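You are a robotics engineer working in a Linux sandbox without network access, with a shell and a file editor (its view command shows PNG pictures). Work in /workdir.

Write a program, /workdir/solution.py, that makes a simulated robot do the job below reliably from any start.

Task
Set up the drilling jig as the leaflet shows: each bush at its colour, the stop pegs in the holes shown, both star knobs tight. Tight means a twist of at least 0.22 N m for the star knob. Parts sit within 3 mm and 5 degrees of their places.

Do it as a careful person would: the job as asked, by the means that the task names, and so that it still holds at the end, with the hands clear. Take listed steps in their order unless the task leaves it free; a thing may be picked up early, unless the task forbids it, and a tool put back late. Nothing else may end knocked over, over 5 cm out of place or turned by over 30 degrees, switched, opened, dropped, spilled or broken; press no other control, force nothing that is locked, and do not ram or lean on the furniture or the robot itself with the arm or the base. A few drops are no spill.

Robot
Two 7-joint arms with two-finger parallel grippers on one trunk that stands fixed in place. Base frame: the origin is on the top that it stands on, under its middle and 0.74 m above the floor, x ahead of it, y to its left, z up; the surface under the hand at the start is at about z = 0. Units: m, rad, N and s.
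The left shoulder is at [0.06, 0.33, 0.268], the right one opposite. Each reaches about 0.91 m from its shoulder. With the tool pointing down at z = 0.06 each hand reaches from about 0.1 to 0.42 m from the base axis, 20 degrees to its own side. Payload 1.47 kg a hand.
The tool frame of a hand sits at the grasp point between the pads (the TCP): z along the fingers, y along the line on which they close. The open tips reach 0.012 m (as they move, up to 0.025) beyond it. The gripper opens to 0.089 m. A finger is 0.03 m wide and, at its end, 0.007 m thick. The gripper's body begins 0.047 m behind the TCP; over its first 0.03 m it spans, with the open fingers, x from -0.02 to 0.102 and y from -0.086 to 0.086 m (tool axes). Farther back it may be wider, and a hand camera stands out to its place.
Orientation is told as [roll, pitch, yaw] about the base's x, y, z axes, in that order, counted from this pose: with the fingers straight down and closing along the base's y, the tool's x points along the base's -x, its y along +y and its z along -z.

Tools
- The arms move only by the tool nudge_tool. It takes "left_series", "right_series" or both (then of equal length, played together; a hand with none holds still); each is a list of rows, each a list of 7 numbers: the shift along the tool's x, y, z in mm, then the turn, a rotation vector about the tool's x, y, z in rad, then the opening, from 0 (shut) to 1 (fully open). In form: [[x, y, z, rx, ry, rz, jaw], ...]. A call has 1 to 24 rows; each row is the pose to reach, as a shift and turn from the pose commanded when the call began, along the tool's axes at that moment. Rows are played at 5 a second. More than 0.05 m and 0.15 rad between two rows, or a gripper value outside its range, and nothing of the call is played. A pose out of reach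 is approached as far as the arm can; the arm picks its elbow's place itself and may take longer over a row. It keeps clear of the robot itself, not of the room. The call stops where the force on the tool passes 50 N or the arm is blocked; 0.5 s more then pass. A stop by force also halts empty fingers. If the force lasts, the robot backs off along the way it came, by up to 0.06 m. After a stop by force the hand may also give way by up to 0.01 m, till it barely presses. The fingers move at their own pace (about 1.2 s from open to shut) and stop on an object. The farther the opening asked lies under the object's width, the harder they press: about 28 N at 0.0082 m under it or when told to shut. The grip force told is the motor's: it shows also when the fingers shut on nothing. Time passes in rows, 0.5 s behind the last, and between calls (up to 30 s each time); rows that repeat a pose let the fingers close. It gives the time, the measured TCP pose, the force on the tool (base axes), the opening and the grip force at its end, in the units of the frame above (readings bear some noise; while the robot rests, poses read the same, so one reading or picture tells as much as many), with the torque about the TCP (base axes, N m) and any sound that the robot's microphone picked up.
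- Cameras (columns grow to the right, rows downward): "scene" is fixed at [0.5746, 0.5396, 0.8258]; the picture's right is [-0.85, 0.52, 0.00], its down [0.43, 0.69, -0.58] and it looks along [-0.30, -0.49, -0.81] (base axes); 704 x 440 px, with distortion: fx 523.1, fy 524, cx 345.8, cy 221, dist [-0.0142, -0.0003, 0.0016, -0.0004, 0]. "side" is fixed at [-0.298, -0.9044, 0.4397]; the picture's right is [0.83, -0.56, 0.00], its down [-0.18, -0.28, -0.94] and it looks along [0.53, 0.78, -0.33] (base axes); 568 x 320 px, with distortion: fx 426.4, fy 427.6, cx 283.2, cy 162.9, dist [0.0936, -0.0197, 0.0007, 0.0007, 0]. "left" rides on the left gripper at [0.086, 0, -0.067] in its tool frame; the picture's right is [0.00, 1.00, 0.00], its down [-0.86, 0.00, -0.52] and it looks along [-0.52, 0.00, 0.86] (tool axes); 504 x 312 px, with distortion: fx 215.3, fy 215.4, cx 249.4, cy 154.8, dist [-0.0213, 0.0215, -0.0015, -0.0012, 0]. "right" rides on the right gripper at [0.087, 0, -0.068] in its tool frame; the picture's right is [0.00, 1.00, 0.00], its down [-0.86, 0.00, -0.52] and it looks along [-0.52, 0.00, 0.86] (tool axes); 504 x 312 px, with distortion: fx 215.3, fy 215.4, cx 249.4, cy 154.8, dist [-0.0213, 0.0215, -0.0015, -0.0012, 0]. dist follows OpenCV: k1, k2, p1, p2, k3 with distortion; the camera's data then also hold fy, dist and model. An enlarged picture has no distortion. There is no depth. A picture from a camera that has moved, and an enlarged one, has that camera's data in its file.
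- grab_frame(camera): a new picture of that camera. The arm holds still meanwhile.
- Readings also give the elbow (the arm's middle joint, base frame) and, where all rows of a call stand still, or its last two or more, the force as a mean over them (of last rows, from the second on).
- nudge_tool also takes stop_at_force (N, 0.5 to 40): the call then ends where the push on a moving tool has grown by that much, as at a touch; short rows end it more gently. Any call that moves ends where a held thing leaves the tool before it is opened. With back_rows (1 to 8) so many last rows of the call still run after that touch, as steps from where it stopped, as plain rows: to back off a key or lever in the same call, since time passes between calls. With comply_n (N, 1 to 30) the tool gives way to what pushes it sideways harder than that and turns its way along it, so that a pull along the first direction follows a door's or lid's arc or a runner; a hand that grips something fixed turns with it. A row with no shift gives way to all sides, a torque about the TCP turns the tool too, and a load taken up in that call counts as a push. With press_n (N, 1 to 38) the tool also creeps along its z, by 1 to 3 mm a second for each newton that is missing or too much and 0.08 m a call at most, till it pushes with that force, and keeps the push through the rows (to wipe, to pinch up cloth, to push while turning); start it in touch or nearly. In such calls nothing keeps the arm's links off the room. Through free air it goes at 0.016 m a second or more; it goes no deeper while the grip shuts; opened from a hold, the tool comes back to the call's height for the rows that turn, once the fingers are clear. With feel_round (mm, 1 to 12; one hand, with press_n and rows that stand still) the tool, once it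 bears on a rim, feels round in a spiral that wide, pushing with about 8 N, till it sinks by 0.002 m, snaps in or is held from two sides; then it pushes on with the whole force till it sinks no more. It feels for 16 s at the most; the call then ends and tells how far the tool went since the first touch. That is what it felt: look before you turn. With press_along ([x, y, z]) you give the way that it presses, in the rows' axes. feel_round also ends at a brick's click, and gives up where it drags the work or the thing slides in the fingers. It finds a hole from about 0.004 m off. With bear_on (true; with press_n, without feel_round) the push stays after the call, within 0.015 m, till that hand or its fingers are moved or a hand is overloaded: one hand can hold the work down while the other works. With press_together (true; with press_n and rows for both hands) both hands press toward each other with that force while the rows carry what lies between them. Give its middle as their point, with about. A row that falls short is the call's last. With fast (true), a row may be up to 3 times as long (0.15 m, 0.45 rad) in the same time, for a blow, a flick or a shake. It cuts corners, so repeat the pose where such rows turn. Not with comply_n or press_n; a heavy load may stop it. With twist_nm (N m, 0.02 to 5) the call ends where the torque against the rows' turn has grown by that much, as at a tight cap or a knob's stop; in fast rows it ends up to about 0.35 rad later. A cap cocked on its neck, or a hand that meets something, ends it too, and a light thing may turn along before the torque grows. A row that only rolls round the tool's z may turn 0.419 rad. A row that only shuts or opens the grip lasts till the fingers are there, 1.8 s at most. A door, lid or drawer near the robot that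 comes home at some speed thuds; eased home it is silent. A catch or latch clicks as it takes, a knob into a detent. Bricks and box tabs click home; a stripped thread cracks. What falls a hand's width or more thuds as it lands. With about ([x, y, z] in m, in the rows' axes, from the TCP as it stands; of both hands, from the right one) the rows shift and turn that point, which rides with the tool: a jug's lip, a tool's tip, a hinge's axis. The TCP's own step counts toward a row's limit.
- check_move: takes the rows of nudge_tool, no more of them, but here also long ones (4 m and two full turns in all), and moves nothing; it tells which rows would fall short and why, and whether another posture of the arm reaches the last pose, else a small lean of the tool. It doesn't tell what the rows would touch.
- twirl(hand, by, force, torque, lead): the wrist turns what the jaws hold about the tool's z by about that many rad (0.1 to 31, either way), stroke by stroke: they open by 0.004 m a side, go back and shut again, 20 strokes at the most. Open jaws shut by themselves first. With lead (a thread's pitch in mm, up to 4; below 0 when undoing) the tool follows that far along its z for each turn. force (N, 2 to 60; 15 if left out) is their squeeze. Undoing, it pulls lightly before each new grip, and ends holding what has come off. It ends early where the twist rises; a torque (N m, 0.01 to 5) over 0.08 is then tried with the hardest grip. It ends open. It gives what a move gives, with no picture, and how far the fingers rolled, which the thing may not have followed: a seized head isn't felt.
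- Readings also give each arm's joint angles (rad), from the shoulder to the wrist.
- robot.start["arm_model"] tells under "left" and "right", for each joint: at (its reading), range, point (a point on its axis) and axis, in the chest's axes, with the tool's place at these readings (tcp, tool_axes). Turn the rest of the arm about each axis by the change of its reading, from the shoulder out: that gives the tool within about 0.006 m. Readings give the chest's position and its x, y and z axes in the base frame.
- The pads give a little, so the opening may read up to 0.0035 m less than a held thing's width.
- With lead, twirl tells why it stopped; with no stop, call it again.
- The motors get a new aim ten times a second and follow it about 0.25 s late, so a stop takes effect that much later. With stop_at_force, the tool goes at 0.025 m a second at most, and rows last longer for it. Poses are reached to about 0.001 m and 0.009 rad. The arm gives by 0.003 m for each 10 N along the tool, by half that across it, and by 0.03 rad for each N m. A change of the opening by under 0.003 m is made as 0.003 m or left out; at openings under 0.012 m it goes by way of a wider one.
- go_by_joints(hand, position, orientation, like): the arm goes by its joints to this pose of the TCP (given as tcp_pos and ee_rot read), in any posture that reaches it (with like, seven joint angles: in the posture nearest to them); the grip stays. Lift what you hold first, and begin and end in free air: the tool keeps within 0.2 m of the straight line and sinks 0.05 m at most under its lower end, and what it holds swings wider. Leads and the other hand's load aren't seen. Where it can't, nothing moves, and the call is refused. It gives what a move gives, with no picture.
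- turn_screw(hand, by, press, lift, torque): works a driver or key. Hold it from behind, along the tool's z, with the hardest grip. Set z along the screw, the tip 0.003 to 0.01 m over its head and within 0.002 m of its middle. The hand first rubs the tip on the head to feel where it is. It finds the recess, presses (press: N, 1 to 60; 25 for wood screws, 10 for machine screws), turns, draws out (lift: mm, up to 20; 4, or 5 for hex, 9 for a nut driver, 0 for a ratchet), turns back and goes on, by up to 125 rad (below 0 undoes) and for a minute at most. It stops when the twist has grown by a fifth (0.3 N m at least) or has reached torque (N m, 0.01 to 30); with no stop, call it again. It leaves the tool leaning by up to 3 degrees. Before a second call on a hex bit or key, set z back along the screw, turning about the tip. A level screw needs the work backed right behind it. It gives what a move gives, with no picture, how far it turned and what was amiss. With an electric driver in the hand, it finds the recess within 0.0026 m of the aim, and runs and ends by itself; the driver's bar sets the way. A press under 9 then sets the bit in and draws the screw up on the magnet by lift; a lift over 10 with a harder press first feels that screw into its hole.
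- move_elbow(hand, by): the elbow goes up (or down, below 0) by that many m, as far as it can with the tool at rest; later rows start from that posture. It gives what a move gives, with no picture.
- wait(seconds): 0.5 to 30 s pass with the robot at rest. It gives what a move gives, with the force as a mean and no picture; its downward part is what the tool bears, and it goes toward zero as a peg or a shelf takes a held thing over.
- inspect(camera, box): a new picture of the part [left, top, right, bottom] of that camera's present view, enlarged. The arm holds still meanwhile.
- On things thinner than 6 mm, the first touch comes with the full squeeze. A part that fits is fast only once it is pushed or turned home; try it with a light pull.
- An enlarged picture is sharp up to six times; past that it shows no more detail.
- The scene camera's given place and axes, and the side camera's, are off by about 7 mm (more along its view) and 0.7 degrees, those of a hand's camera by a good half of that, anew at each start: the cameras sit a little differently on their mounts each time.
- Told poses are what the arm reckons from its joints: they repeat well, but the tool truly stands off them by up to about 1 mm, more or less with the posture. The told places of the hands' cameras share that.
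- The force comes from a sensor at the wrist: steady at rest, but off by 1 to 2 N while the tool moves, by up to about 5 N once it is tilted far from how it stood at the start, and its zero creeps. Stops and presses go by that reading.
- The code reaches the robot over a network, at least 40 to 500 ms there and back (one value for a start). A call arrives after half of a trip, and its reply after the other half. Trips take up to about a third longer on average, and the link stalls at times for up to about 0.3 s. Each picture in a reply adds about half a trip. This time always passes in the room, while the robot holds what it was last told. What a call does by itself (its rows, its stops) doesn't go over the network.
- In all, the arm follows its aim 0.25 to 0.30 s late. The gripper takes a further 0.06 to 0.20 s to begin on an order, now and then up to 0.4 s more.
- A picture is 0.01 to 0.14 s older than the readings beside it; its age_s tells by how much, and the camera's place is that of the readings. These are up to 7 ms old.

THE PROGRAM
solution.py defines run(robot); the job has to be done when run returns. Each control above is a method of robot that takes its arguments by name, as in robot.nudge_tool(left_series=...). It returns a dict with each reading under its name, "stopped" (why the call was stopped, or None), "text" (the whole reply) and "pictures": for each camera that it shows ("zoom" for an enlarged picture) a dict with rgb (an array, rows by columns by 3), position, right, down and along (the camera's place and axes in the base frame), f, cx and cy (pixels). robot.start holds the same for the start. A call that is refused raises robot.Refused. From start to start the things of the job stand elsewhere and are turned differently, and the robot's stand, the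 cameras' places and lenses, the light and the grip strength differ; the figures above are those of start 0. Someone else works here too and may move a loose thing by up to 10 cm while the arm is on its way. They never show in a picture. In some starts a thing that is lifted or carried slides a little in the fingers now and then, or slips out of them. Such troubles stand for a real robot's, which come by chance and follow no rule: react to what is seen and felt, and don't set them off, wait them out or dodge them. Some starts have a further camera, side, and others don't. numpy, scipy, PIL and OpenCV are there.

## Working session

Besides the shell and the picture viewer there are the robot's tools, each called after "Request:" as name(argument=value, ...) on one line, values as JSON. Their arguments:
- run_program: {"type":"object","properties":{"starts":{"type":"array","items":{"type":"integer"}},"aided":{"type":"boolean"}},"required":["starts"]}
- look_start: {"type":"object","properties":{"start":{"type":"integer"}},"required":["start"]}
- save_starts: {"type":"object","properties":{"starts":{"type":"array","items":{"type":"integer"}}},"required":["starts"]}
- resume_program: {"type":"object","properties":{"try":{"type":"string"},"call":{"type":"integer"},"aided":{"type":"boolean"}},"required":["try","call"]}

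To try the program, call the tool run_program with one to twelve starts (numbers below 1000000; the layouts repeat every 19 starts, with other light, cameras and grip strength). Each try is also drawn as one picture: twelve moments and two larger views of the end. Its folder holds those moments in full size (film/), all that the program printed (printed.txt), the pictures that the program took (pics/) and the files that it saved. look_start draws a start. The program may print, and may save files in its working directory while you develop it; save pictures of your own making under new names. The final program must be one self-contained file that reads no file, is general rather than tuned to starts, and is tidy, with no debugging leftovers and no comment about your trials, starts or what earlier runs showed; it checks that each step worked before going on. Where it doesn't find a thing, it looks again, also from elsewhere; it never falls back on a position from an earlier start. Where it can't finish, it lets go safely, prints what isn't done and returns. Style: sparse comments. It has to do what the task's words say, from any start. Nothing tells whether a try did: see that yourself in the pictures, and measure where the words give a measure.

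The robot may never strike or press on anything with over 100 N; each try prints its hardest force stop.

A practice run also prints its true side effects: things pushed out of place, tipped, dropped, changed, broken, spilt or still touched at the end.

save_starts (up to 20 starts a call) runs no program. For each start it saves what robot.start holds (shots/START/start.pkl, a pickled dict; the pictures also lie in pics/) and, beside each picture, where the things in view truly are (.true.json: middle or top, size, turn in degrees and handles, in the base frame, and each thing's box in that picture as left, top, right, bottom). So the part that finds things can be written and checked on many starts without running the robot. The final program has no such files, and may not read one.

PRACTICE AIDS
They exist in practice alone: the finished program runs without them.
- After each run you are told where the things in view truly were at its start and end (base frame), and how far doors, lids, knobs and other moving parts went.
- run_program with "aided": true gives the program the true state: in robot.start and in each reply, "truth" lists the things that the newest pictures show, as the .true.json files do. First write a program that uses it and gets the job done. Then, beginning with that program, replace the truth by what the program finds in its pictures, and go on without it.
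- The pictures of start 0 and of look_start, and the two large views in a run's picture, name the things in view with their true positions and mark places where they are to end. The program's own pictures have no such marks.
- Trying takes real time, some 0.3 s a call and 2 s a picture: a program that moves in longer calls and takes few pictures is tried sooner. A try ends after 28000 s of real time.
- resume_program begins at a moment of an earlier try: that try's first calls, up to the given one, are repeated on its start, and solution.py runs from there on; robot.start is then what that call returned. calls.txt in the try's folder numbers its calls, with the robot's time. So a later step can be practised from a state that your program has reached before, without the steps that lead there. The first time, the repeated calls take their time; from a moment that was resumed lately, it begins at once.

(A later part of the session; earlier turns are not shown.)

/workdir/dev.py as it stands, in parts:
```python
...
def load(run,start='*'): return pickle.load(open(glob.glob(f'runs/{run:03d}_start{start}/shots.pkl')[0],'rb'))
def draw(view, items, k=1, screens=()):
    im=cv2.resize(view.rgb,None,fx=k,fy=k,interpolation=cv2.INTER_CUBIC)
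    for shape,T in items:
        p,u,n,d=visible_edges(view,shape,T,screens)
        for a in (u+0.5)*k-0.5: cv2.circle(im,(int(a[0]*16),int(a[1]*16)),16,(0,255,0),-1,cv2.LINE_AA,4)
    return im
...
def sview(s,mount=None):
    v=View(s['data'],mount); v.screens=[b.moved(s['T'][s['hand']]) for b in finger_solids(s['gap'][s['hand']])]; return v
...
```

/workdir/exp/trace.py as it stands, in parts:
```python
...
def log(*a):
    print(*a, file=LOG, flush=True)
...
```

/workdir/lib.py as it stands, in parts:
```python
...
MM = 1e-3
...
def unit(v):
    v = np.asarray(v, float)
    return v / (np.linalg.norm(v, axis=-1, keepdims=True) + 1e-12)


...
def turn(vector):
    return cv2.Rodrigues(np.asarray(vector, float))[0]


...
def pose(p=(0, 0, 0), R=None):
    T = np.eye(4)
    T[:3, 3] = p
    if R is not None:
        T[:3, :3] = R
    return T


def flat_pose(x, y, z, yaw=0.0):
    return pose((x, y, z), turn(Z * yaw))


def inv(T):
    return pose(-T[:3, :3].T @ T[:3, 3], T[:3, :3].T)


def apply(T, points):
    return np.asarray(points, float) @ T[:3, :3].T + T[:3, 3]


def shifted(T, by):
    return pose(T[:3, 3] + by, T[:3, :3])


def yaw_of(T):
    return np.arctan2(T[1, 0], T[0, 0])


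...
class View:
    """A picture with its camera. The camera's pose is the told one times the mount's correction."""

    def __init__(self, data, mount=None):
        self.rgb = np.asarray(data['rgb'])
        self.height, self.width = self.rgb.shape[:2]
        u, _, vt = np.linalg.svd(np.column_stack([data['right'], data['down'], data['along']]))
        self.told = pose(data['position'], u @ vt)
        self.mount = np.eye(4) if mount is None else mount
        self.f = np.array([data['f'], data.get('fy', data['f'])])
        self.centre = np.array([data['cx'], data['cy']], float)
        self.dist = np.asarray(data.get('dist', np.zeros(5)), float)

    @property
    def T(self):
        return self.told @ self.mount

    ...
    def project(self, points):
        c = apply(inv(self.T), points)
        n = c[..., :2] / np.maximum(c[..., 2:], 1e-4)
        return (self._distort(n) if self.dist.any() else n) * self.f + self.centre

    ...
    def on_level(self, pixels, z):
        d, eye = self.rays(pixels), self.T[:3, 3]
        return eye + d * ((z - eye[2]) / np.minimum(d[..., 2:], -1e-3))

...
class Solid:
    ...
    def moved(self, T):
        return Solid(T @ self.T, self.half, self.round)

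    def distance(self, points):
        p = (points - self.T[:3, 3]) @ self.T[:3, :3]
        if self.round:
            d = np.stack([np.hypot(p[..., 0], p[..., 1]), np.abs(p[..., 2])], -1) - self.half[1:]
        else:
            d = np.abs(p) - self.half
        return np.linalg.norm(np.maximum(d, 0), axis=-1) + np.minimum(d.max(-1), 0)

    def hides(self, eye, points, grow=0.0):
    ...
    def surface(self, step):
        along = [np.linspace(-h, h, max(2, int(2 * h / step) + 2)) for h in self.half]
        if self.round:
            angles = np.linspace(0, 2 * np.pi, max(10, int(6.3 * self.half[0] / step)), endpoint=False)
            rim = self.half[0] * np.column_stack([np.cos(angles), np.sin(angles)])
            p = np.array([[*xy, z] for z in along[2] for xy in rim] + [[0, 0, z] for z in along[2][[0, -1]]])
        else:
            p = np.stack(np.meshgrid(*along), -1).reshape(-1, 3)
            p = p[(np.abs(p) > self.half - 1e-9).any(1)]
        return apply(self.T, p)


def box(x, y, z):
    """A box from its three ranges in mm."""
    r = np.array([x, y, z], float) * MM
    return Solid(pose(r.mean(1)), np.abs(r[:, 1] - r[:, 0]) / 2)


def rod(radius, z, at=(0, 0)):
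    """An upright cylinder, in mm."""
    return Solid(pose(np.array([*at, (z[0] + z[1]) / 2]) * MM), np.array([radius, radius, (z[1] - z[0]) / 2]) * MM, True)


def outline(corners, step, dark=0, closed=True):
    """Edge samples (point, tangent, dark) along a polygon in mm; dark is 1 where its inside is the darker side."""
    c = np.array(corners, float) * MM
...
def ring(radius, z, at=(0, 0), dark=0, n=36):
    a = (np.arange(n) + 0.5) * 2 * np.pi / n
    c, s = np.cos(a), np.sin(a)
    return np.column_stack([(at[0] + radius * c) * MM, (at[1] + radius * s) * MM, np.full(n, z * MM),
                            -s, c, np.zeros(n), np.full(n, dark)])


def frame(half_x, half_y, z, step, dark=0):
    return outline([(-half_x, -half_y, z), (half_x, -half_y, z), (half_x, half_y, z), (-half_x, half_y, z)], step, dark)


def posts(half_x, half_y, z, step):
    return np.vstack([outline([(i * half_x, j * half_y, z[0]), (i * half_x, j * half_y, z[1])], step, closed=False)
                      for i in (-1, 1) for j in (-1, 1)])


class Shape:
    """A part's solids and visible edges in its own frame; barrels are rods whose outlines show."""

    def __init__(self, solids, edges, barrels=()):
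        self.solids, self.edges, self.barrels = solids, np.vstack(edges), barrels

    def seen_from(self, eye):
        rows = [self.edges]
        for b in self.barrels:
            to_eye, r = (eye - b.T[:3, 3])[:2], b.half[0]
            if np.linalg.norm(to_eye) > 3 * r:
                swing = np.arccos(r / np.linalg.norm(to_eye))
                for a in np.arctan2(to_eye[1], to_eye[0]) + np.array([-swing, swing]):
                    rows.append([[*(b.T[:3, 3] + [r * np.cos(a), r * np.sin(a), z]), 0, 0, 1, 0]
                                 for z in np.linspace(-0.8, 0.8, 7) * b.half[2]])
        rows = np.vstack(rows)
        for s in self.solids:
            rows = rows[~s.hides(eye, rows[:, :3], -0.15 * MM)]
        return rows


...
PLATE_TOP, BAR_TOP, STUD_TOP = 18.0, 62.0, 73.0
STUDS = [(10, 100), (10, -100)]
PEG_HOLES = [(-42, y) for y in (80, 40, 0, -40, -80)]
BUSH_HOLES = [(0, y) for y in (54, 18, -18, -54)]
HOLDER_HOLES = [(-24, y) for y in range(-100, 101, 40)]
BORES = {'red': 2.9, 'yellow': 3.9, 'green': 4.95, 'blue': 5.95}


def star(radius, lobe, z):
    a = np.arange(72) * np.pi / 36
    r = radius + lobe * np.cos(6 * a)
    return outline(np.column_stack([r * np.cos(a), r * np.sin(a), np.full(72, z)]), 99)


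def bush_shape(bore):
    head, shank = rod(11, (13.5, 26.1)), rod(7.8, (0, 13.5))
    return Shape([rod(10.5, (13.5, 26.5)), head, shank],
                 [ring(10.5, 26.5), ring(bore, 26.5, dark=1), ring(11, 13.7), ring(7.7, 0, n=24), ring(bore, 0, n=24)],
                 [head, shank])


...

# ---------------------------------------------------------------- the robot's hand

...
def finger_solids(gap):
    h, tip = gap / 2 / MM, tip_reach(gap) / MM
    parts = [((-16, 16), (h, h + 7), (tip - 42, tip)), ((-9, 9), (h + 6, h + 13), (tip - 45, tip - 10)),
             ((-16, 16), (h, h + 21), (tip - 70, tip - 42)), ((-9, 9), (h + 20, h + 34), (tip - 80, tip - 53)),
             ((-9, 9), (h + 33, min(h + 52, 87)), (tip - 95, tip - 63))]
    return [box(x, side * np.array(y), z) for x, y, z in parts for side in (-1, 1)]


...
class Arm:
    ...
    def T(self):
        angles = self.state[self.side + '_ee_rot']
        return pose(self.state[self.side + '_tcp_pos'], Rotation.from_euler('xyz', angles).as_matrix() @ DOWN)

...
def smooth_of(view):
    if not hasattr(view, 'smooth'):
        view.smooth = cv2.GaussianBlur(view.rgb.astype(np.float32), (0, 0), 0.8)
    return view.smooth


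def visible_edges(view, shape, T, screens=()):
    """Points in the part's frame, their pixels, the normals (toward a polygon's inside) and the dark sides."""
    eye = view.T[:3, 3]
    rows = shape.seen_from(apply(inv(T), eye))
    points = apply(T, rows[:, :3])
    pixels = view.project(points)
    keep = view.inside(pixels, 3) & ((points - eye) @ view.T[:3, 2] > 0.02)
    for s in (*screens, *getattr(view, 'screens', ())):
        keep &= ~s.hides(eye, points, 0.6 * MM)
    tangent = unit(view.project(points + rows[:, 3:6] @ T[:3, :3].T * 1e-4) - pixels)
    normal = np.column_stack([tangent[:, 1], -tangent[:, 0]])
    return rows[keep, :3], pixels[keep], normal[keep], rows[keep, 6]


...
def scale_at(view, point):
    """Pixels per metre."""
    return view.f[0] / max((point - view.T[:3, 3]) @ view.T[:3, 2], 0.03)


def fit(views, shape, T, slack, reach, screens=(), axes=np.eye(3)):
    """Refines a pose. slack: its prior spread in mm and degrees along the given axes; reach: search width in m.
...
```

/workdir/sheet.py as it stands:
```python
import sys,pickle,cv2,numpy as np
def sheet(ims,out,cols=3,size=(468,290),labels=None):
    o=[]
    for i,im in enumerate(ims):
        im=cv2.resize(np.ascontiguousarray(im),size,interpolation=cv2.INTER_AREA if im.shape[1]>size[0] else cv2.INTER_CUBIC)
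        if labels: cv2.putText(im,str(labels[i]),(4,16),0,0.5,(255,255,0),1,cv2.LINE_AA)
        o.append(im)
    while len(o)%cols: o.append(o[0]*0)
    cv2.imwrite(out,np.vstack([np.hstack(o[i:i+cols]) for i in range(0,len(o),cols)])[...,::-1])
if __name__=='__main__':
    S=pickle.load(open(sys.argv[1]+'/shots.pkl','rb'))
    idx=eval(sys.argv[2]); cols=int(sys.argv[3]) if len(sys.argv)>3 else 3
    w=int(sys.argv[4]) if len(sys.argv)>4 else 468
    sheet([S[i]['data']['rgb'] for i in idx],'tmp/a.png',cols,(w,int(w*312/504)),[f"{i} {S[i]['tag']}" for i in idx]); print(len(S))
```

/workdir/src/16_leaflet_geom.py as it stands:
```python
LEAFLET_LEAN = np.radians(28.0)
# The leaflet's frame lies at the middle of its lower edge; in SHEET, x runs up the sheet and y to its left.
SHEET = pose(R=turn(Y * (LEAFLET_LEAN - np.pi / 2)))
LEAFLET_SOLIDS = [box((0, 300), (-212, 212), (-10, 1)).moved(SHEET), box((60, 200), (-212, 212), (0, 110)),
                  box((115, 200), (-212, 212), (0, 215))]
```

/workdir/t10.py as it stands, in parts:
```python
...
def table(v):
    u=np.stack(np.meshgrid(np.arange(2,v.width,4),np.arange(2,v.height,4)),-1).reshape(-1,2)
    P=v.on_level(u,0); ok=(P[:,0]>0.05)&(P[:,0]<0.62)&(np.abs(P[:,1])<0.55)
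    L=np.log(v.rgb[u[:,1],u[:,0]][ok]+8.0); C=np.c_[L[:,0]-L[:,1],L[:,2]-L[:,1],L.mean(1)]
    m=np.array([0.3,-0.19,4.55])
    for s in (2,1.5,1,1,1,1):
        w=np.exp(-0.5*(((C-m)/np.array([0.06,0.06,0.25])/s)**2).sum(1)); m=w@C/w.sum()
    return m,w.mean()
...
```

View /workdir/tmp/a.png

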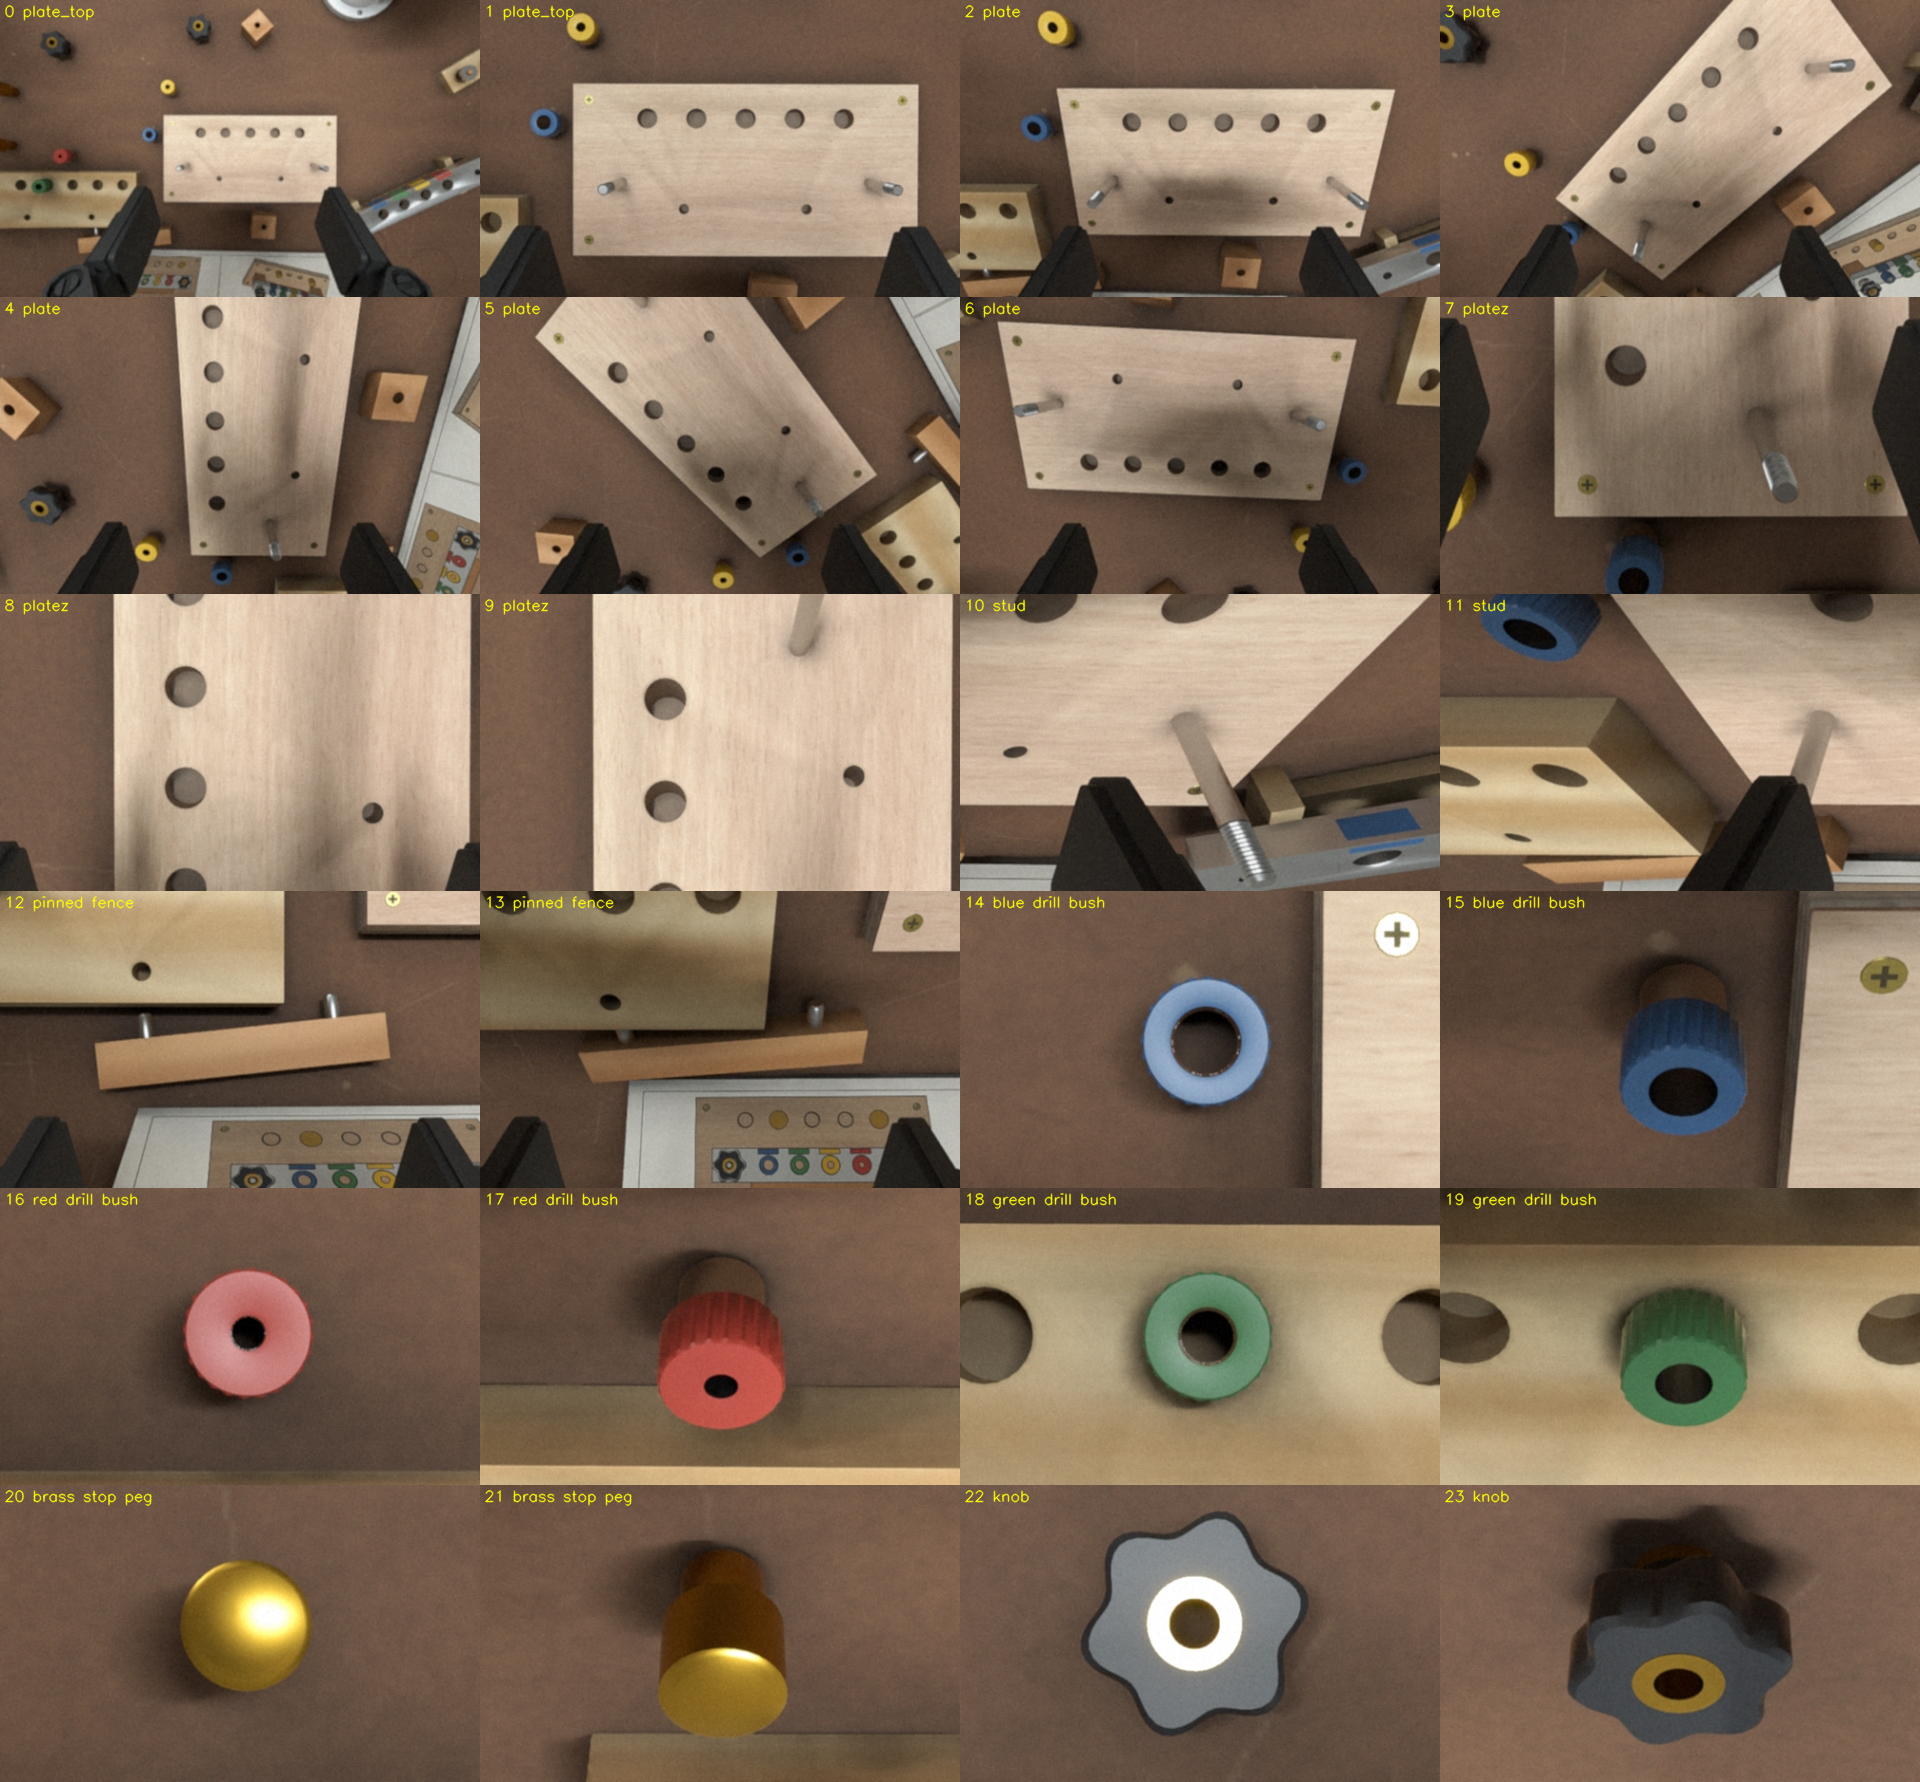

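```bash
cd /workdir && cat > t11.py <<'EOF'
from t10 import *
for run,st in [(7,2),(8,27),(8,33),(8,37),(9,4),(10,42)]:
    S=load(run,st); tin={tuple(t['centre']+t['size']) for s in S for t in s['truth'] if 'tin' in t['name']}; rest={(t['name'],tuple(t['centre']+t['size']+[t['yaw']])) for s in S[:20] for t in s['truth'] if t['name'] in('bar rest','washer holder','guide bar','leaflet')}
    P0={2:(.36,.13),27:(.3,0.1)}.get(st)
    print(run,st,tin,rest)
    for s in S:
        v=sview(s)
        if 330<v.f[0] or v.T[2,3]<0.24: continue
        m,w=table(v); L=np.log(v.rgb+8.0); C=np.dstack([L[...,0]-L[...,1],L[...,2]-L[...,1],L.mean(-1)])-m
        c=C[(C[...,2]>0.5)&(C[...,0]>-0.2)&(C[...,1]>0.0)]
        if len(c)>5000: print('   plate',np.percentile(c,[10,50,90],axis=0).T.round(2).tolist()); break
S=load(4,17)
for i in (0,1,2,12,14,15,16,17,20,21,22,23):
    v=View(S[i]['data']); print(i,table(v))
EOF
python3 t11.py; python3 sheet.py runs/004_start17 "range(24,31)" 3 620
```

```text
7 2 {(0.655, 0.39, 0.03, 0.076, 0.076, 0.06)} {('guide bar', (0.461, 0.12, 0.027, 0.24, 0.038, 0.014, -89.0)), ('leaflet', (0.611, -0.133, 0.133, 0.42, 0.193, 0.265, -90.0)), ('washer holder', (0.167, 0.104, 0.013, 0.09, 0.04, 0.026, -92.0)), ('bar rest', (0.461, 0.12, 0.01, 0.176, 0.06, 0.02, -89.0))}
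   plate [[-0.18, -0.14, -0.12], [0.05, 0.08, 0.1], [0.58, 0.76, 0.88]]
8 27 {(0.605, 0.64, 0.03, 0.076, 0.076, 0.06)} {('leaflet', (0.548, 0.163, 0.133, 0.42, 0.193, 0.265, -82.0)), ('bar rest', (0.345, 0.387, 0.01, 0.176, 0.06, 0.02, -86.0)), ('washer holder', (0.162, 0.418, 0.013, 0.09, 0.04, 0.026, -91.0)), ('guide bar', (0.345, 0.387, 0.027, 0.24, 0.038, 0.014, -86.0))}
   plate [[-0.17, -0.14, -0.12], [0.06, 0.07, 0.09], [0.67, 0.82, 0.89]]
8 33 {(0.655, 0.59, 0.03, 0.076, 0.076, 0.06)} {('bar rest', (0.407, 0.313, 0.01, 0.176, 0.06, 0.02, -73.0)), ('leaflet', (0.619, 0.053, 0.133, 0.42, 0.193, 0.265, -91.0)), ('guide bar', (0.407, 0.313, 0.027, 0.24, 0.038, 0.014, -73.0)), ('washer holder', (0.174, 0.357, 0.013, 0.09, 0.04, 0.026, -55.0))}
   plate [[-0.18, -0.13, -0.11], [0.06, 0.08, 0.11], [0.58, 0.8, 0.9]]
8 37 set() {('bar rest', (0.389, 0.299, 0.01, 0.176, 0.06, 0.02, -97.0)), ('washer holder', (0.284, 0.24, 0.013, 0.09, 0.04, 0.026, -100.0)), ('leaflet', (0.569, 0.0, 0.133, 0.42, 0.193, 0.265, -90.0)), ('guide bar', (0.389, 0.299, 0.027, 0.24, 0.038, 0.014, -97.0))}
   plate [[-0.18, -0.13, -0.11], [0.04, 0.08, 0.1], [0.55, 0.74, 0.86]]
9 4 set() {('washer holder', (0.282, 0.31, 0.013, 0.09, 0.04, 0.026, -107.0)), ('leaflet', (0.62, 0.022, 0.133, 0.42, 0.193, 0.265, -93.0)), ('guide bar', (0.437, 0.304, 0.027, 0.24, 0.038, 0.014, -84.0)), ('bar rest', (0.437, 0.304, 0.01, 0.176, 0.06, 0.02, -84.0))}
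   plate [[-0.13, -0.11, -0.1], [0.04, 0.06, 0.07], [0.54, 0.67, 0.79]]
10 42 set() {('washer holder', (0.282, 0.31, 0.013, 0.09, 0.04, 0.026, -107.0)), ('leaflet', (0.62, 0.022, 0.133, 0.42, 0.193, 0.265, -93.0)), ('guide bar', (0.437, 0.304, 0.027, 0.24, 0.038, 0.014, -84.0)), ('bar rest', (0.437, 0.304, 0.01, 0.176, 0.06, 0.02, -84.0))}
   plate [[-0.12, -0.1, -0.09], [0.04, 0.05, 0.06], [0.54, 0.68, 0.78]]
0 (array([ 0.237, -0.2  ,  4.536]), np.float64(0.44331476399946884))
1 (array([ 0.234, -0.194,  4.475]), np.float64(0.35604698663446466))
2 (array([ 0.231, -0.194,  4.524]), np.float64(0.3701637344621611))
12 (array([ 0.222, -0.194,  4.425]), np.float64(0.24185605526285273))
14 (array([ 0.23 , -0.187,  4.513]), np.float64(0.4940366419506832))
15 (array([ 0.239, -0.201,  4.334]), np.float64(0.4148792311918395))
16 (array([ 0.225, -0.181,  4.474]), np.float64(0.6536548158099194))
17 (array([ 0.23 , -0.203,  4.511]), np.float64(0.4757246600443828))
20 (array([ 0.232, -0.189,  4.513]), np.float64(0.7519141147722084))
21 (array([ 0.237, -0.201,  4.555]), np.float64(0.6263450400578252))
22 (array([ 0.216, -0.174,  4.526]), np.float64(0.6417643837451896))
23 (array([ 0.228, -0.183,  4.651]), np.float64(0.6213693302574115))
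31
```

View /workdir/tmp/a.png

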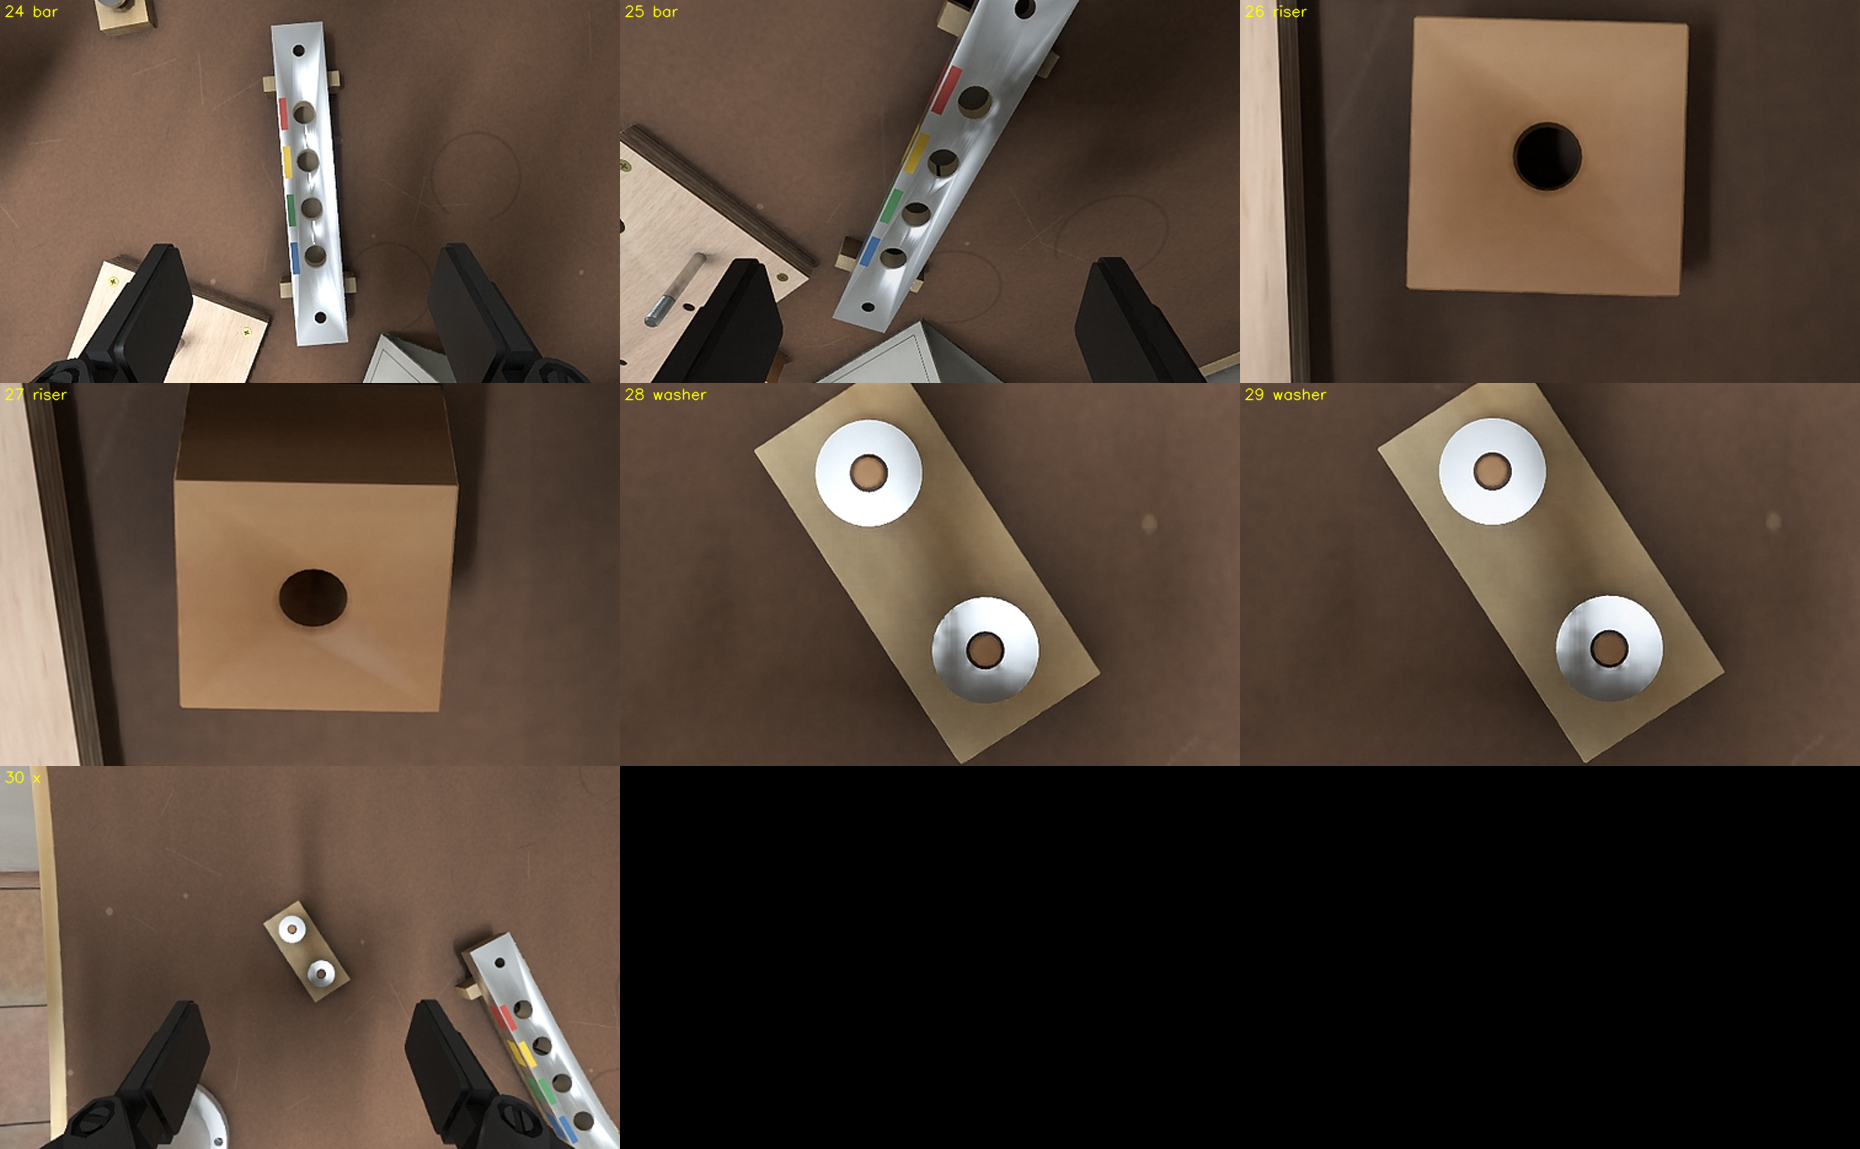

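```bash
cd /workdir && python3 - <<'EOF'
p='src/12_solids.py'; s=open(p).read()
s=s.replace('''        return apply(self.T, p)


def box(''','''        return apply(self.T, p)

    def faces(self):
        """Points well inside the faces, and their normals."""
        if self.round:
            out = [np.array([np.cos(a), np.sin(a), 0]) for a in np.arange(12) * np.pi / 6]
            rows = [(0.8 * o + s * Z, s * Z) for o in out for s in (-1, 1)] + [(o, o) for o in out]
        else:
            steps = [np.linspace(-0.8, 0.8, int(np.clip(h / 0.012 + 2, 2, 6))) for h in self.half]
            rows = [(p, s * np.eye(3)[k]) for k in range(3) for s in (-1, 1)
                    for p in itertools.product(*steps[:k], [s], *steps[k + 1:])]
        points, normals = map(np.array, zip(*rows))
        return apply(self.T, points * self.half), normals @ self.T[:3, :3].T


def box(''')
s=s.replace('''    """A part's solids and visible edges in its own frame; barrels are rods whose outlines show."""

    def __init__(self, solids, edges, barrels=()):
        self.solids, self.edges, self.barrels = solids, np.vstack(edges), barrels
''','''    """A part's solids and edges in its own frame. The first solid bears the paint; barrels are rods whose outlines show."""

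    def __init__(self, paint, solids, edges, barrels=()):
        self.paint, self.solids, self.edges, self.barrels = paint, solids, np.vstack(edges), barrels
        self.faces, self.middle = solids[0].faces(), solids[0].T[:3, 3]
        self.hull = np.vstack([s.surface(0.005 if s.round else 1) for s in solids])
        self.radius = np.linalg.norm(self.hull - self.middle, axis=1).max()

    def faces_seen(self, T, eye):
        """Painted points in sight, and weights that favour the well lit ones."""
        points, normals = apply(T, self.faces[0]), self.faces[1] @ T[:3, :3].T
        weights = (unit(eye - points) * normals).sum(1) * (0.15 + np.maximum(normals[:, 2], 0))
        return points[weights > 0.01], weights[weights > 0.01]
''')
open(p,'w').write(s)

p='src/14_parts.py'; s=open(p).read()
a=s.index("def bush_shape"); b=s.index("# ---------------------------------------------------------------- the robot's hand")
new='''def bush_shape(colour):
    head, shank, bore = rod(11, (13.5, 26.1)), rod(7.8, (0, 13.5)), BORES[colour]
    return Shape(colour, [rod(10.5, (13.5, 26.5)), head, shank],
                 [ring(10.5, 26.5), ring(bore, 26.5, dark=1), ring(11, 13.7), ring(7.7, 0, n=24), ring(bore, 0, n=24)],
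                 [head, shank])


def peg_shape():
    head, shank = rod(11, (14, 32)), rod(7.8, (0, 14))
    return Shape('brass', [head, shank], [ring(11, 32, n=48), ring(11, 14), ring(7.5, 0, n=24)], [head, shank])


def fence_shape():
    pins = [rod(3.8, (0, 13), (0, y)) for y in (-50, 50)]
    ends = [outline([(-9, y, 13), (9, y, 13), (9, y, 37), (-9, y, 37)], 1.5) for y in (-75, 75)]
    sides = [outline([(x, -75, z), (x, 75, z)], 4, closed=False) for x in (-9, 9) for z in (13, 37)]
    return Shape('beech', [box((-9, 9), (-75, 75), (13, 37))] + pins, ends + sides, pins)


def knob_shape():
    hub = rod(8, (0, 12))
    return Shape('black', [rod(16, (12, 25)), hub],
                 [ring(8.1, 25, dark=-1), ring(4.25, 25, dark=1), star(17.4, 1.9, 24.4), star(17.4, 1.9, 12.6)[::2],
                  ring(8, 0, n=24), ring(4.25, 0, n=24)], [hub])


def leaflet_shape():
    edges = outline([(0, -210, 0), (297, -210, 0), (297, 210, 0), (0, 210, 0)], 10)
    edges[:, :3], edges[:, 3:6] = apply(SHEET, edges[:, :3]), edges[:, 3:6] @ SHEET[:3, :3].T
    return Shape('grey', [box((0, 297), (-210, 210), (-1, 0)).moved(SHEET)], [edges])


SHAPES = {
    'plate': Shape('birch', [box((-70, 70), (-140, 140), (0, PLATE_TOP))] + [rod(4, (PLATE_TOP, STUD_TOP), s) for s in STUDS],
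                   [frame(70.1, 140.1, PLATE_TOP, 6, -1)] + [ring(8.1, PLATE_TOP, h, 1, 24) for h in PEG_HOLES]
                   + [ring(4.0, PLATE_TOP, (32, y), 1, 16) for y in (-50, 50)]),
    'leaflet': leaflet_shape(),
    'holder': Shape('pine', [box((-44, 44), (-122, 122), (0, 22))],
                    [frame(44, 122, 22, 6, -1)] + [ring(8.5, 22, h, 1, 12) for h in HOLDER_HOLES]),
    'fence': fence_shape(),
    'riser': Shape('beech', [box((-18, 18), (-18, 18), (0, 30))],
                   [frame(18, 18, 30, 2), ring(4.5, 30, dark=1), frame(18, 18, 0, 4), posts(18, 18, (0, 30), 4),
                    ring(4.5, 0, dark=1)]),
    'bar': Shape('grey', [box((-19, 19), (-120, 120), (0, 14))],
                 [frame(19, 120, 14, 4)] + [ring(8.2, 14, h) for h in BUSH_HOLES]
                 + [ring(4.5, 14, (0, y), n=20) for y in (-100, 100)]),
    'washer': Shape('grey', [rod(12, (0, 2.5))], [ring(12, 2.5, n=48), ring(4.3, 2.5)]),
    'knob': knob_shape(),
    'peg': peg_shape(),
    **{colour: bush_shape(colour) for colour in BORES},
}


def resting(kind, tip, yaws, lift=0.0):
    """Poses of a part tipped about its y by so many degrees, with its middle over the origin."""
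    shape = SHAPES[kind]
    R = turn(Y * np.radians(tip)) @ turn(Z * (np.pi / 6 if kind == 'knob' and 0 < tip < 180 else 0))
    middle = R @ shape.middle
    T = pose((-middle[0], -middle[1], lift * MM - (shape.hull @ R.T)[:, 2].min()), R)
    return [flat_pose(0, 0, 0, np.radians(yaw)) @ T for yaw in yaws]


ROUND = ('peg', 'washer', *BORES)
STANCES = {
    'plate': [(0, range(-12, 13, 3))], 'leaflet': [(0, range(-21, 22, 3))], 'holder': [(0, range(0, 360, 4))],
    'fence': [(0, range(0, 180, 4)), (90, range(0, 360, 4)), (180, range(0, 180, 4))],
    'riser': [(0, range(0, 90, 9)), (90, range(0, 180, 9))],
    'bar': [(0, range(0, 180, 3), 20), (0, range(0, 180, 3))], 'washer': [(0, [0], 22), (0, [0])],
    'knob': [(0, range(0, 60, 10)), (180, range(0, 60, 10)), (50, range(0, 360, 12)), (90, range(0, 360, 12))],
    'peg': [(0, [0]), (180, [0]), (90, range(0, 360, 12))],
    **{colour: [(0, [0]), (180, [0]), (79, range(0, 360, 12))] for colour in BORES},
}
RESTS = {kind: [resting(kind, *stance) for stance in stances] for kind, stances in STANCES.items()}


class Thing:
    def __init__(self, kind, T, score=1.0):
        self.kind, self.T, self.score = kind, T, score
        self.shape = SHAPES[kind]
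        self.fitted = False

    def solids(self, T=None):
        own = [rod(20, (12, 25)), rod(8, (0, 12))] if self.kind == 'knob' else self.shape.solids
        return [s.moved(self.T if T is None else T) for s in own]

    @property
    def middle(self):
        return apply(self.T, self.shape.middle)


'''
s=s[:a]+new+s[b:]
s=s.replace('''BORES = {'red': 2.9, 'yellow': 3.9, 'green': 4.95, 'blue': 5.95}
''','''BORES = {'red': 2.9, 'yellow': 3.9, 'green': 4.95, 'blue': 5.95}

# The leaflet's frame lies at the middle of its lower edge; in SHEET, x runs up the sheet and y to its left.
SHEET = pose(R=turn(Y * np.radians(28 - 90)))
LEAFLET_SOLIDS = [box((0, 300), (-212, 212), (-10, 1)).moved(SHEET), box((60, 200), (-212, 212), (0, 110)),
                  box((115, 200), (-212, 212), (0, 215))]
''')
open(p,'w').write(s)
import os; os.remove('src/16_leaflet_geom.py')
EOF
cat > src/32_find.py <<'EOF'
# ---------------------------------------------------------------- finding shapes by paint and edges

# Relative to the bench top: log(R/G), log(B/G), the darkest and the brightest log level; then spread and most glare.
PAINTS = {'bench': (0, 0, -1.5, 0.2, 0.035, 0.2), 'beech': (0.01, -0.14, 0.2, 0.9, 0.04, 0.35),
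          'pine': (-0.09, -0.11, 0.25, 1.0, 0.04, 0.3), 'birch': (-0.12, 0.06, 0.35, 1.2, 0.035, 0.5),
          'grey': (-0.26, 0.2, 0.1, 1.4, 0.055, 0), 'black': (-0.24, 0.19, -1.4, 0.25, 0.075, 0),
          'brass': (0.08, -0.8, -1.2, 1.0, 0.14, 0.45), 'yellow': (-0.07, -0.75, -0.4, 1.1, 0.08, 0.55),
          'red': (0.55, 0.06, -0.8, 0.8, 0.08, 0.55), 'green': (-0.62, -0.17, -0.8, 0.8, 0.08, 0.55),
          'blue': (-0.6, 0.52, -0.8, 0.8, 0.07, 0.45)}
GLARE = np.array([-0.26, 0.21])


def tones_of(view):
    logs = np.log(smooth_of(view) + 8)
    return np.dstack([logs[..., 0] - logs[..., 1], logs[..., 2] - logs[..., 1], logs.mean(-1)])


def bench_hue(view):
    """The bench's hue in this camera, from a picture that shows much of it."""
    pixels = np.stack(np.meshgrid(np.arange(2, view.width, 4), np.arange(2, view.height, 4)), -1).reshape(-1, 2)
    x, y, _ = view.on_level(pixels, 0).T
    tones = tones_of(view)[pixels[:, 1], pixels[:, 0]][(x > 0) & (x < 0.62) & (np.abs(y) < 0.55)]
    mode = np.array([0.28, -0.22, 4.45])
    for width in (2, 1.5, 1, 1, 0.7, 0.7):
        weights = np.exp(-0.5 * (((tones - mode) / (width * np.array([0.06, 0.06, 0.25]))) ** 2).sum(1)) + 1e-12
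        mode = weights @ tones / weights.sum()
    return mode[:2]


def paint_map(view, paint):
    """How likely each pixel is to show this paint."""
    def likeness(name):
        *hue, low, high, spread, glare = PAINTS[name]
        off, way, level = view.tones[..., :2] - hue, GLARE - hue, view.tones[..., 2]
        off -= np.clip(off @ way / (way @ way + 1e-6), -0.5 * glare, glare)[..., None] * way
        return np.exp(-0.5 * (((off / spread) ** 2).sum(-1) + ((level - np.clip(level, low, high)) / 0.15) ** 2))

    if not view.maps:
        tones = tones_of(view) - np.r_[view.hue, 0]
        levels = tones[..., 2][np.linalg.norm(tones[..., :2], axis=-1) < 0.035]
        view.tones = tones - [0, 0, np.median(levels) if len(levels) > 4000 else 4.3]
        view.maps['bench'] = likeness('bench')
    if paint not in view.maps:
        own = likeness(paint)
        view.maps[paint] = (own / (own + view.maps['bench'] + 0.04)).astype(np.float32)
    return view.maps[paint]


def edge_map(view, blur):
    """The colour gradient's tensor (xx, xy, yy) at a blur in pixels."""
    blur = round(max(blur, 0.9), 1)
    if blur not in view.maps:
        image = cv2.GaussianBlur(view.rgb.astype(np.float32), (0, 0), blur)
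        gx, gy = (cv2.Sobel(image, -1, *d) * blur / 8 / np.sqrt(image.mean(-1, keepdims=True) + 20) for d in ((1, 0), (0, 1)))
        view.maps[blur] = np.dstack([(gx * gx).sum(-1), (gx * gy).sum(-1), (gy * gy).sum(-1)]).astype(np.float32)
    return view.maps[blur]


def look_up(view, image, points):
    """An image's values at these points, and whether they are in the picture and not behind a finger."""
    if not hasattr(view, 'free'):
        view.free = np.zeros((view.height, view.width), np.uint8)
        view.free[2:-2, 2:-2] = 1
        for s in view.screens:
            corners = s.surface(0.02)
            corners = corners[(corners - view.T[:3, 3]) @ view.T[:3, 2] > 0.01]
            if len(corners):
                cv2.fillConvexPoly(view.free, cv2.convexHull(np.clip(view.project(corners), -9000, 9000).astype(np.int32)), 0)
    pixels = np.clip(view.project(points) + 0.5, 0, [view.width - 1, view.height - 1]).astype(int)
    return image[pixels[..., 1], pixels[..., 0]], view.free[pixels[..., 1], pixels[..., 0]]


def painted(view, shape, T, shifts=np.zeros((1, 3))):
    """The share of a shape's faces that show its paint, for each shift of its pose."""
    points, weights = shape.faces_seen(T, view.T[:3, 3])
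    values, seen = look_up(view, paint_map(view, shape.paint), points + shifts[:, None])
    return (values * seen) @ weights / np.maximum(seen @ weights, 0.7 * weights.sum() + 1e-9)


def outlined(view, shape, T, shifts, step):
    """How well a shape's edges lie on the picture's, to within a step, for each shift of its pose."""
    rows = shape.seen_from(apply(inv(T), view.T[:3, 3]))
    rows = rows[::len(rows) // 90 + 1]
    points = apply(T, rows[:, :3])
    tx, ty = unit(view.project(points + rows[:, 3:6] @ T[:3, :3].T * 1e-4) - view.project(points)).T
    tensor, seen = look_up(view, edge_map(view, 0.55 * step * scale_at(view, apply(T, shape.middle))), points + shifts[:, None])
    xx, xy, yy = np.moveaxis(tensor, -1, 0)
    along = np.maximum(xx * tx * tx + 2 * xy * tx * ty + yy * ty * ty, 0)
    across = np.maximum(np.sqrt(np.maximum(xx + yy - along, 0)) - np.sqrt(along), 0)
    return (across / (across + 0.5) * seen).sum(1) / np.maximum(seen.sum(1), 0.7 * len(rows))


def guesses(view, kind, spots, step):
    """(merit, pose, stance) of the best places for a part among the spots under its middle, best first."""
    shape, centre, found = SHAPES[kind], spots.mean(0), []
    for stance, rests in enumerate(RESTS[kind]):
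        own = []
        for rest in rests:
            T = shifted(rest, centre)
            paint = painted(view, shape, T, spots - centre)
            keep = np.argsort(-paint)[:60 if shape.radius < 0.2 else None]
            keep = keep[paint[keep] > max(0.15, 0.6 * paint.max())]
            if len(keep):
                merit = outlined(view, shape, T, spots[keep] - centre, step) * np.sqrt(paint[keep])
                own.append((merit.max(), shifted(rest, spots[keep[merit.argmax()]]), stance))
        found += sorted(own, key=lambda g: -g[0])[:2]
    return sorted(found, key=lambda g: -g[0])


def grid(centre, half_x, half_y, step):
    x, y = np.meshgrid(np.arange(-half_x, half_x + 1e-9, step), np.arange(-half_y, half_y + 1e-9, step), indexing='ij')
    return np.stack([centre[0] + x, centre[1] + y, 0 * x], -1)


def step_for(kind):
    return float(np.clip(SHAPES[kind].radius / 14, 0.003, 0.008))


def scan(view, kind, spots, screens):
    """Guesses for each patch of the part's paint in a wide picture. spots: a grid on what the part may rest on."""
    shape, step = SHAPES[kind], step_for(kind)
    tops = spots + Z * apply(RESTS[kind][0][0], shape.hull[np.abs(shape.solids[0].distance(shape.hull)) < 1e-4])[:, 2].max()
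    paint, seen = look_up(view, paint_map(view, shape.paint), tops)
    paint = ndimage.gaussian_filter(paint * seen * ((tops - view.T[:3, 3]) @ view.T[:3, 2] > 0.05), 1.3)
    likely = paint > 0.25
    for s in screens:
        likely[likely] = ~s.hides(view.T[:3, 3], tops[likely])
    found = []
    while likely.any() and len(found) < 14:
        best = spots[np.unravel_index(np.argmax(paint * likely), paint.shape)]
        near = np.linalg.norm((spots - best)[..., :2], axis=-1) < 1.3 * shape.radius
        found.append(guesses(view, kind, spots[near & ndimage.binary_dilation(likely)], step)[:1])
        likely &= ~near
    return [g for one in found for g in one]


def judge(views, shape, T, slack, reach, screens=()):
    """The fitted pose, and a score for its edges and its paint."""
    T, edges = fit(views, shape, T, slack, reach, screens)
    return T, edges * np.sqrt(min(1.0, 1.5 * max(painted(view, shape, T)[0] for view in views)))
EOF
python3 - <<'EOF'
p='src/10_geom.py'; s=open(p).read()
s=s.replace("    def __init__(self, data, mount=None):","    def __init__(self, data, mount=None, hue=None):")
s=s.replace("        self.dist = np.asarray(data.get('dist', np.zeros(5)), float)\n","        self.dist = np.asarray(data.get('dist', np.zeros(5)), float)\n        self.hue, self.screens, self.maps = hue, [], {}\n")
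open(p,'w').write(s)
p='src/30_fit.py'; s=open(p).read()
s=s.replace("*getattr(view, 'screens', ())","*view.screens")
open(p,'w').write(s)
EOF
./mk && cat > t12.py <<'EOF'
from t10 import *
import lib
def sv(s,hue=None,mount=None):
    v=View(s['data'],mount); v.screens=[b.moved(s['T'][s['hand']]) for b in lib.finger_solids(s['gap'][s['hand']])]; v.hue=bench_hue(v) if hue is None else hue; return v
if __name__=='__main__':
  ims=[]
  for run,st in [(7,2),(8,21),(8,27),(8,33),(8,37)]:
    S=load(run,st); v=sv(S[0]); t=time.time()
    G=sorted(scan(v,'plate',grid((0.3,0.05),0.2,0.4,step_for('plate')),[]),key=lambda g:-g[0])
    R=[judge([v],SHAPES['plate'],g[1],(10,10,0,0,0,3),0.012) for g in G[:3]]
    print(run,st,time.time()-t,[(round(g[0],2),g[1][:2,3],round(r[1],2)) for g,r in zip(G,R)])
    P=R[0][0]; t=time.time()
    G=guesses(v,'leaflet',grid(apply(P,[0.23,0,0]),0.1,0.18,0.008).reshape(-1,3),0.008)
    L=judge([v],SHAPES['leaflet'],G[0][1],(10,10,0,0,0,3),0.012); tr=[t for t in S[0]['truth'] if t['name']=='leaflet'][0]
    print('   ',time.time()-t,G[0][0],L[1],apply(L[0],[.0965,0,0]),np.degrees(yaw_of(L[0]))-90,tr['centre'],tr['yaw'])
    ims.append(draw(v,[(SHAPES['plate'],P),(SHAPES['leaflet'],L[0])],2))
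    if st==27:
        for p in ('beech','pine','birch','grey','black','brass','yellow','red','green','blue'): ims.append(np.dstack([paint_map(v,p)*255]*3).astype(np.uint8))
  sheet(ims,'tmp/a.png',4,(490,303))
EOF
python3 t12.py
```

```text
1059 solution.py
7 2 0.18687987327575684 [(np.float64(0.79), array([ 0.356, -0.15 ]), np.float64(0.71)), (np.float64(0.23), array([0.5 , 0.09]), np.float64(0.2)), (np.float64(0.15), array([ 0.468, -0.35 ]), np.float64(0.12))]Traceback (most recent call last):
  File "/workdir/t12.py", line 14, in <module>
    L=judge([v],SHAPES['leaflet'],G[0][1],(10,10,0,0,0,3),0.012); tr=[t for t in S[0]['truth'] if t['name']=='leaflet'][0]
                                                                     ~~~~~~~~~~~~~~~~~~~~~~~~~~~~~~~~~~~~~~~~~~~~~~~~~~^^^
IndexError: list index out of range
```

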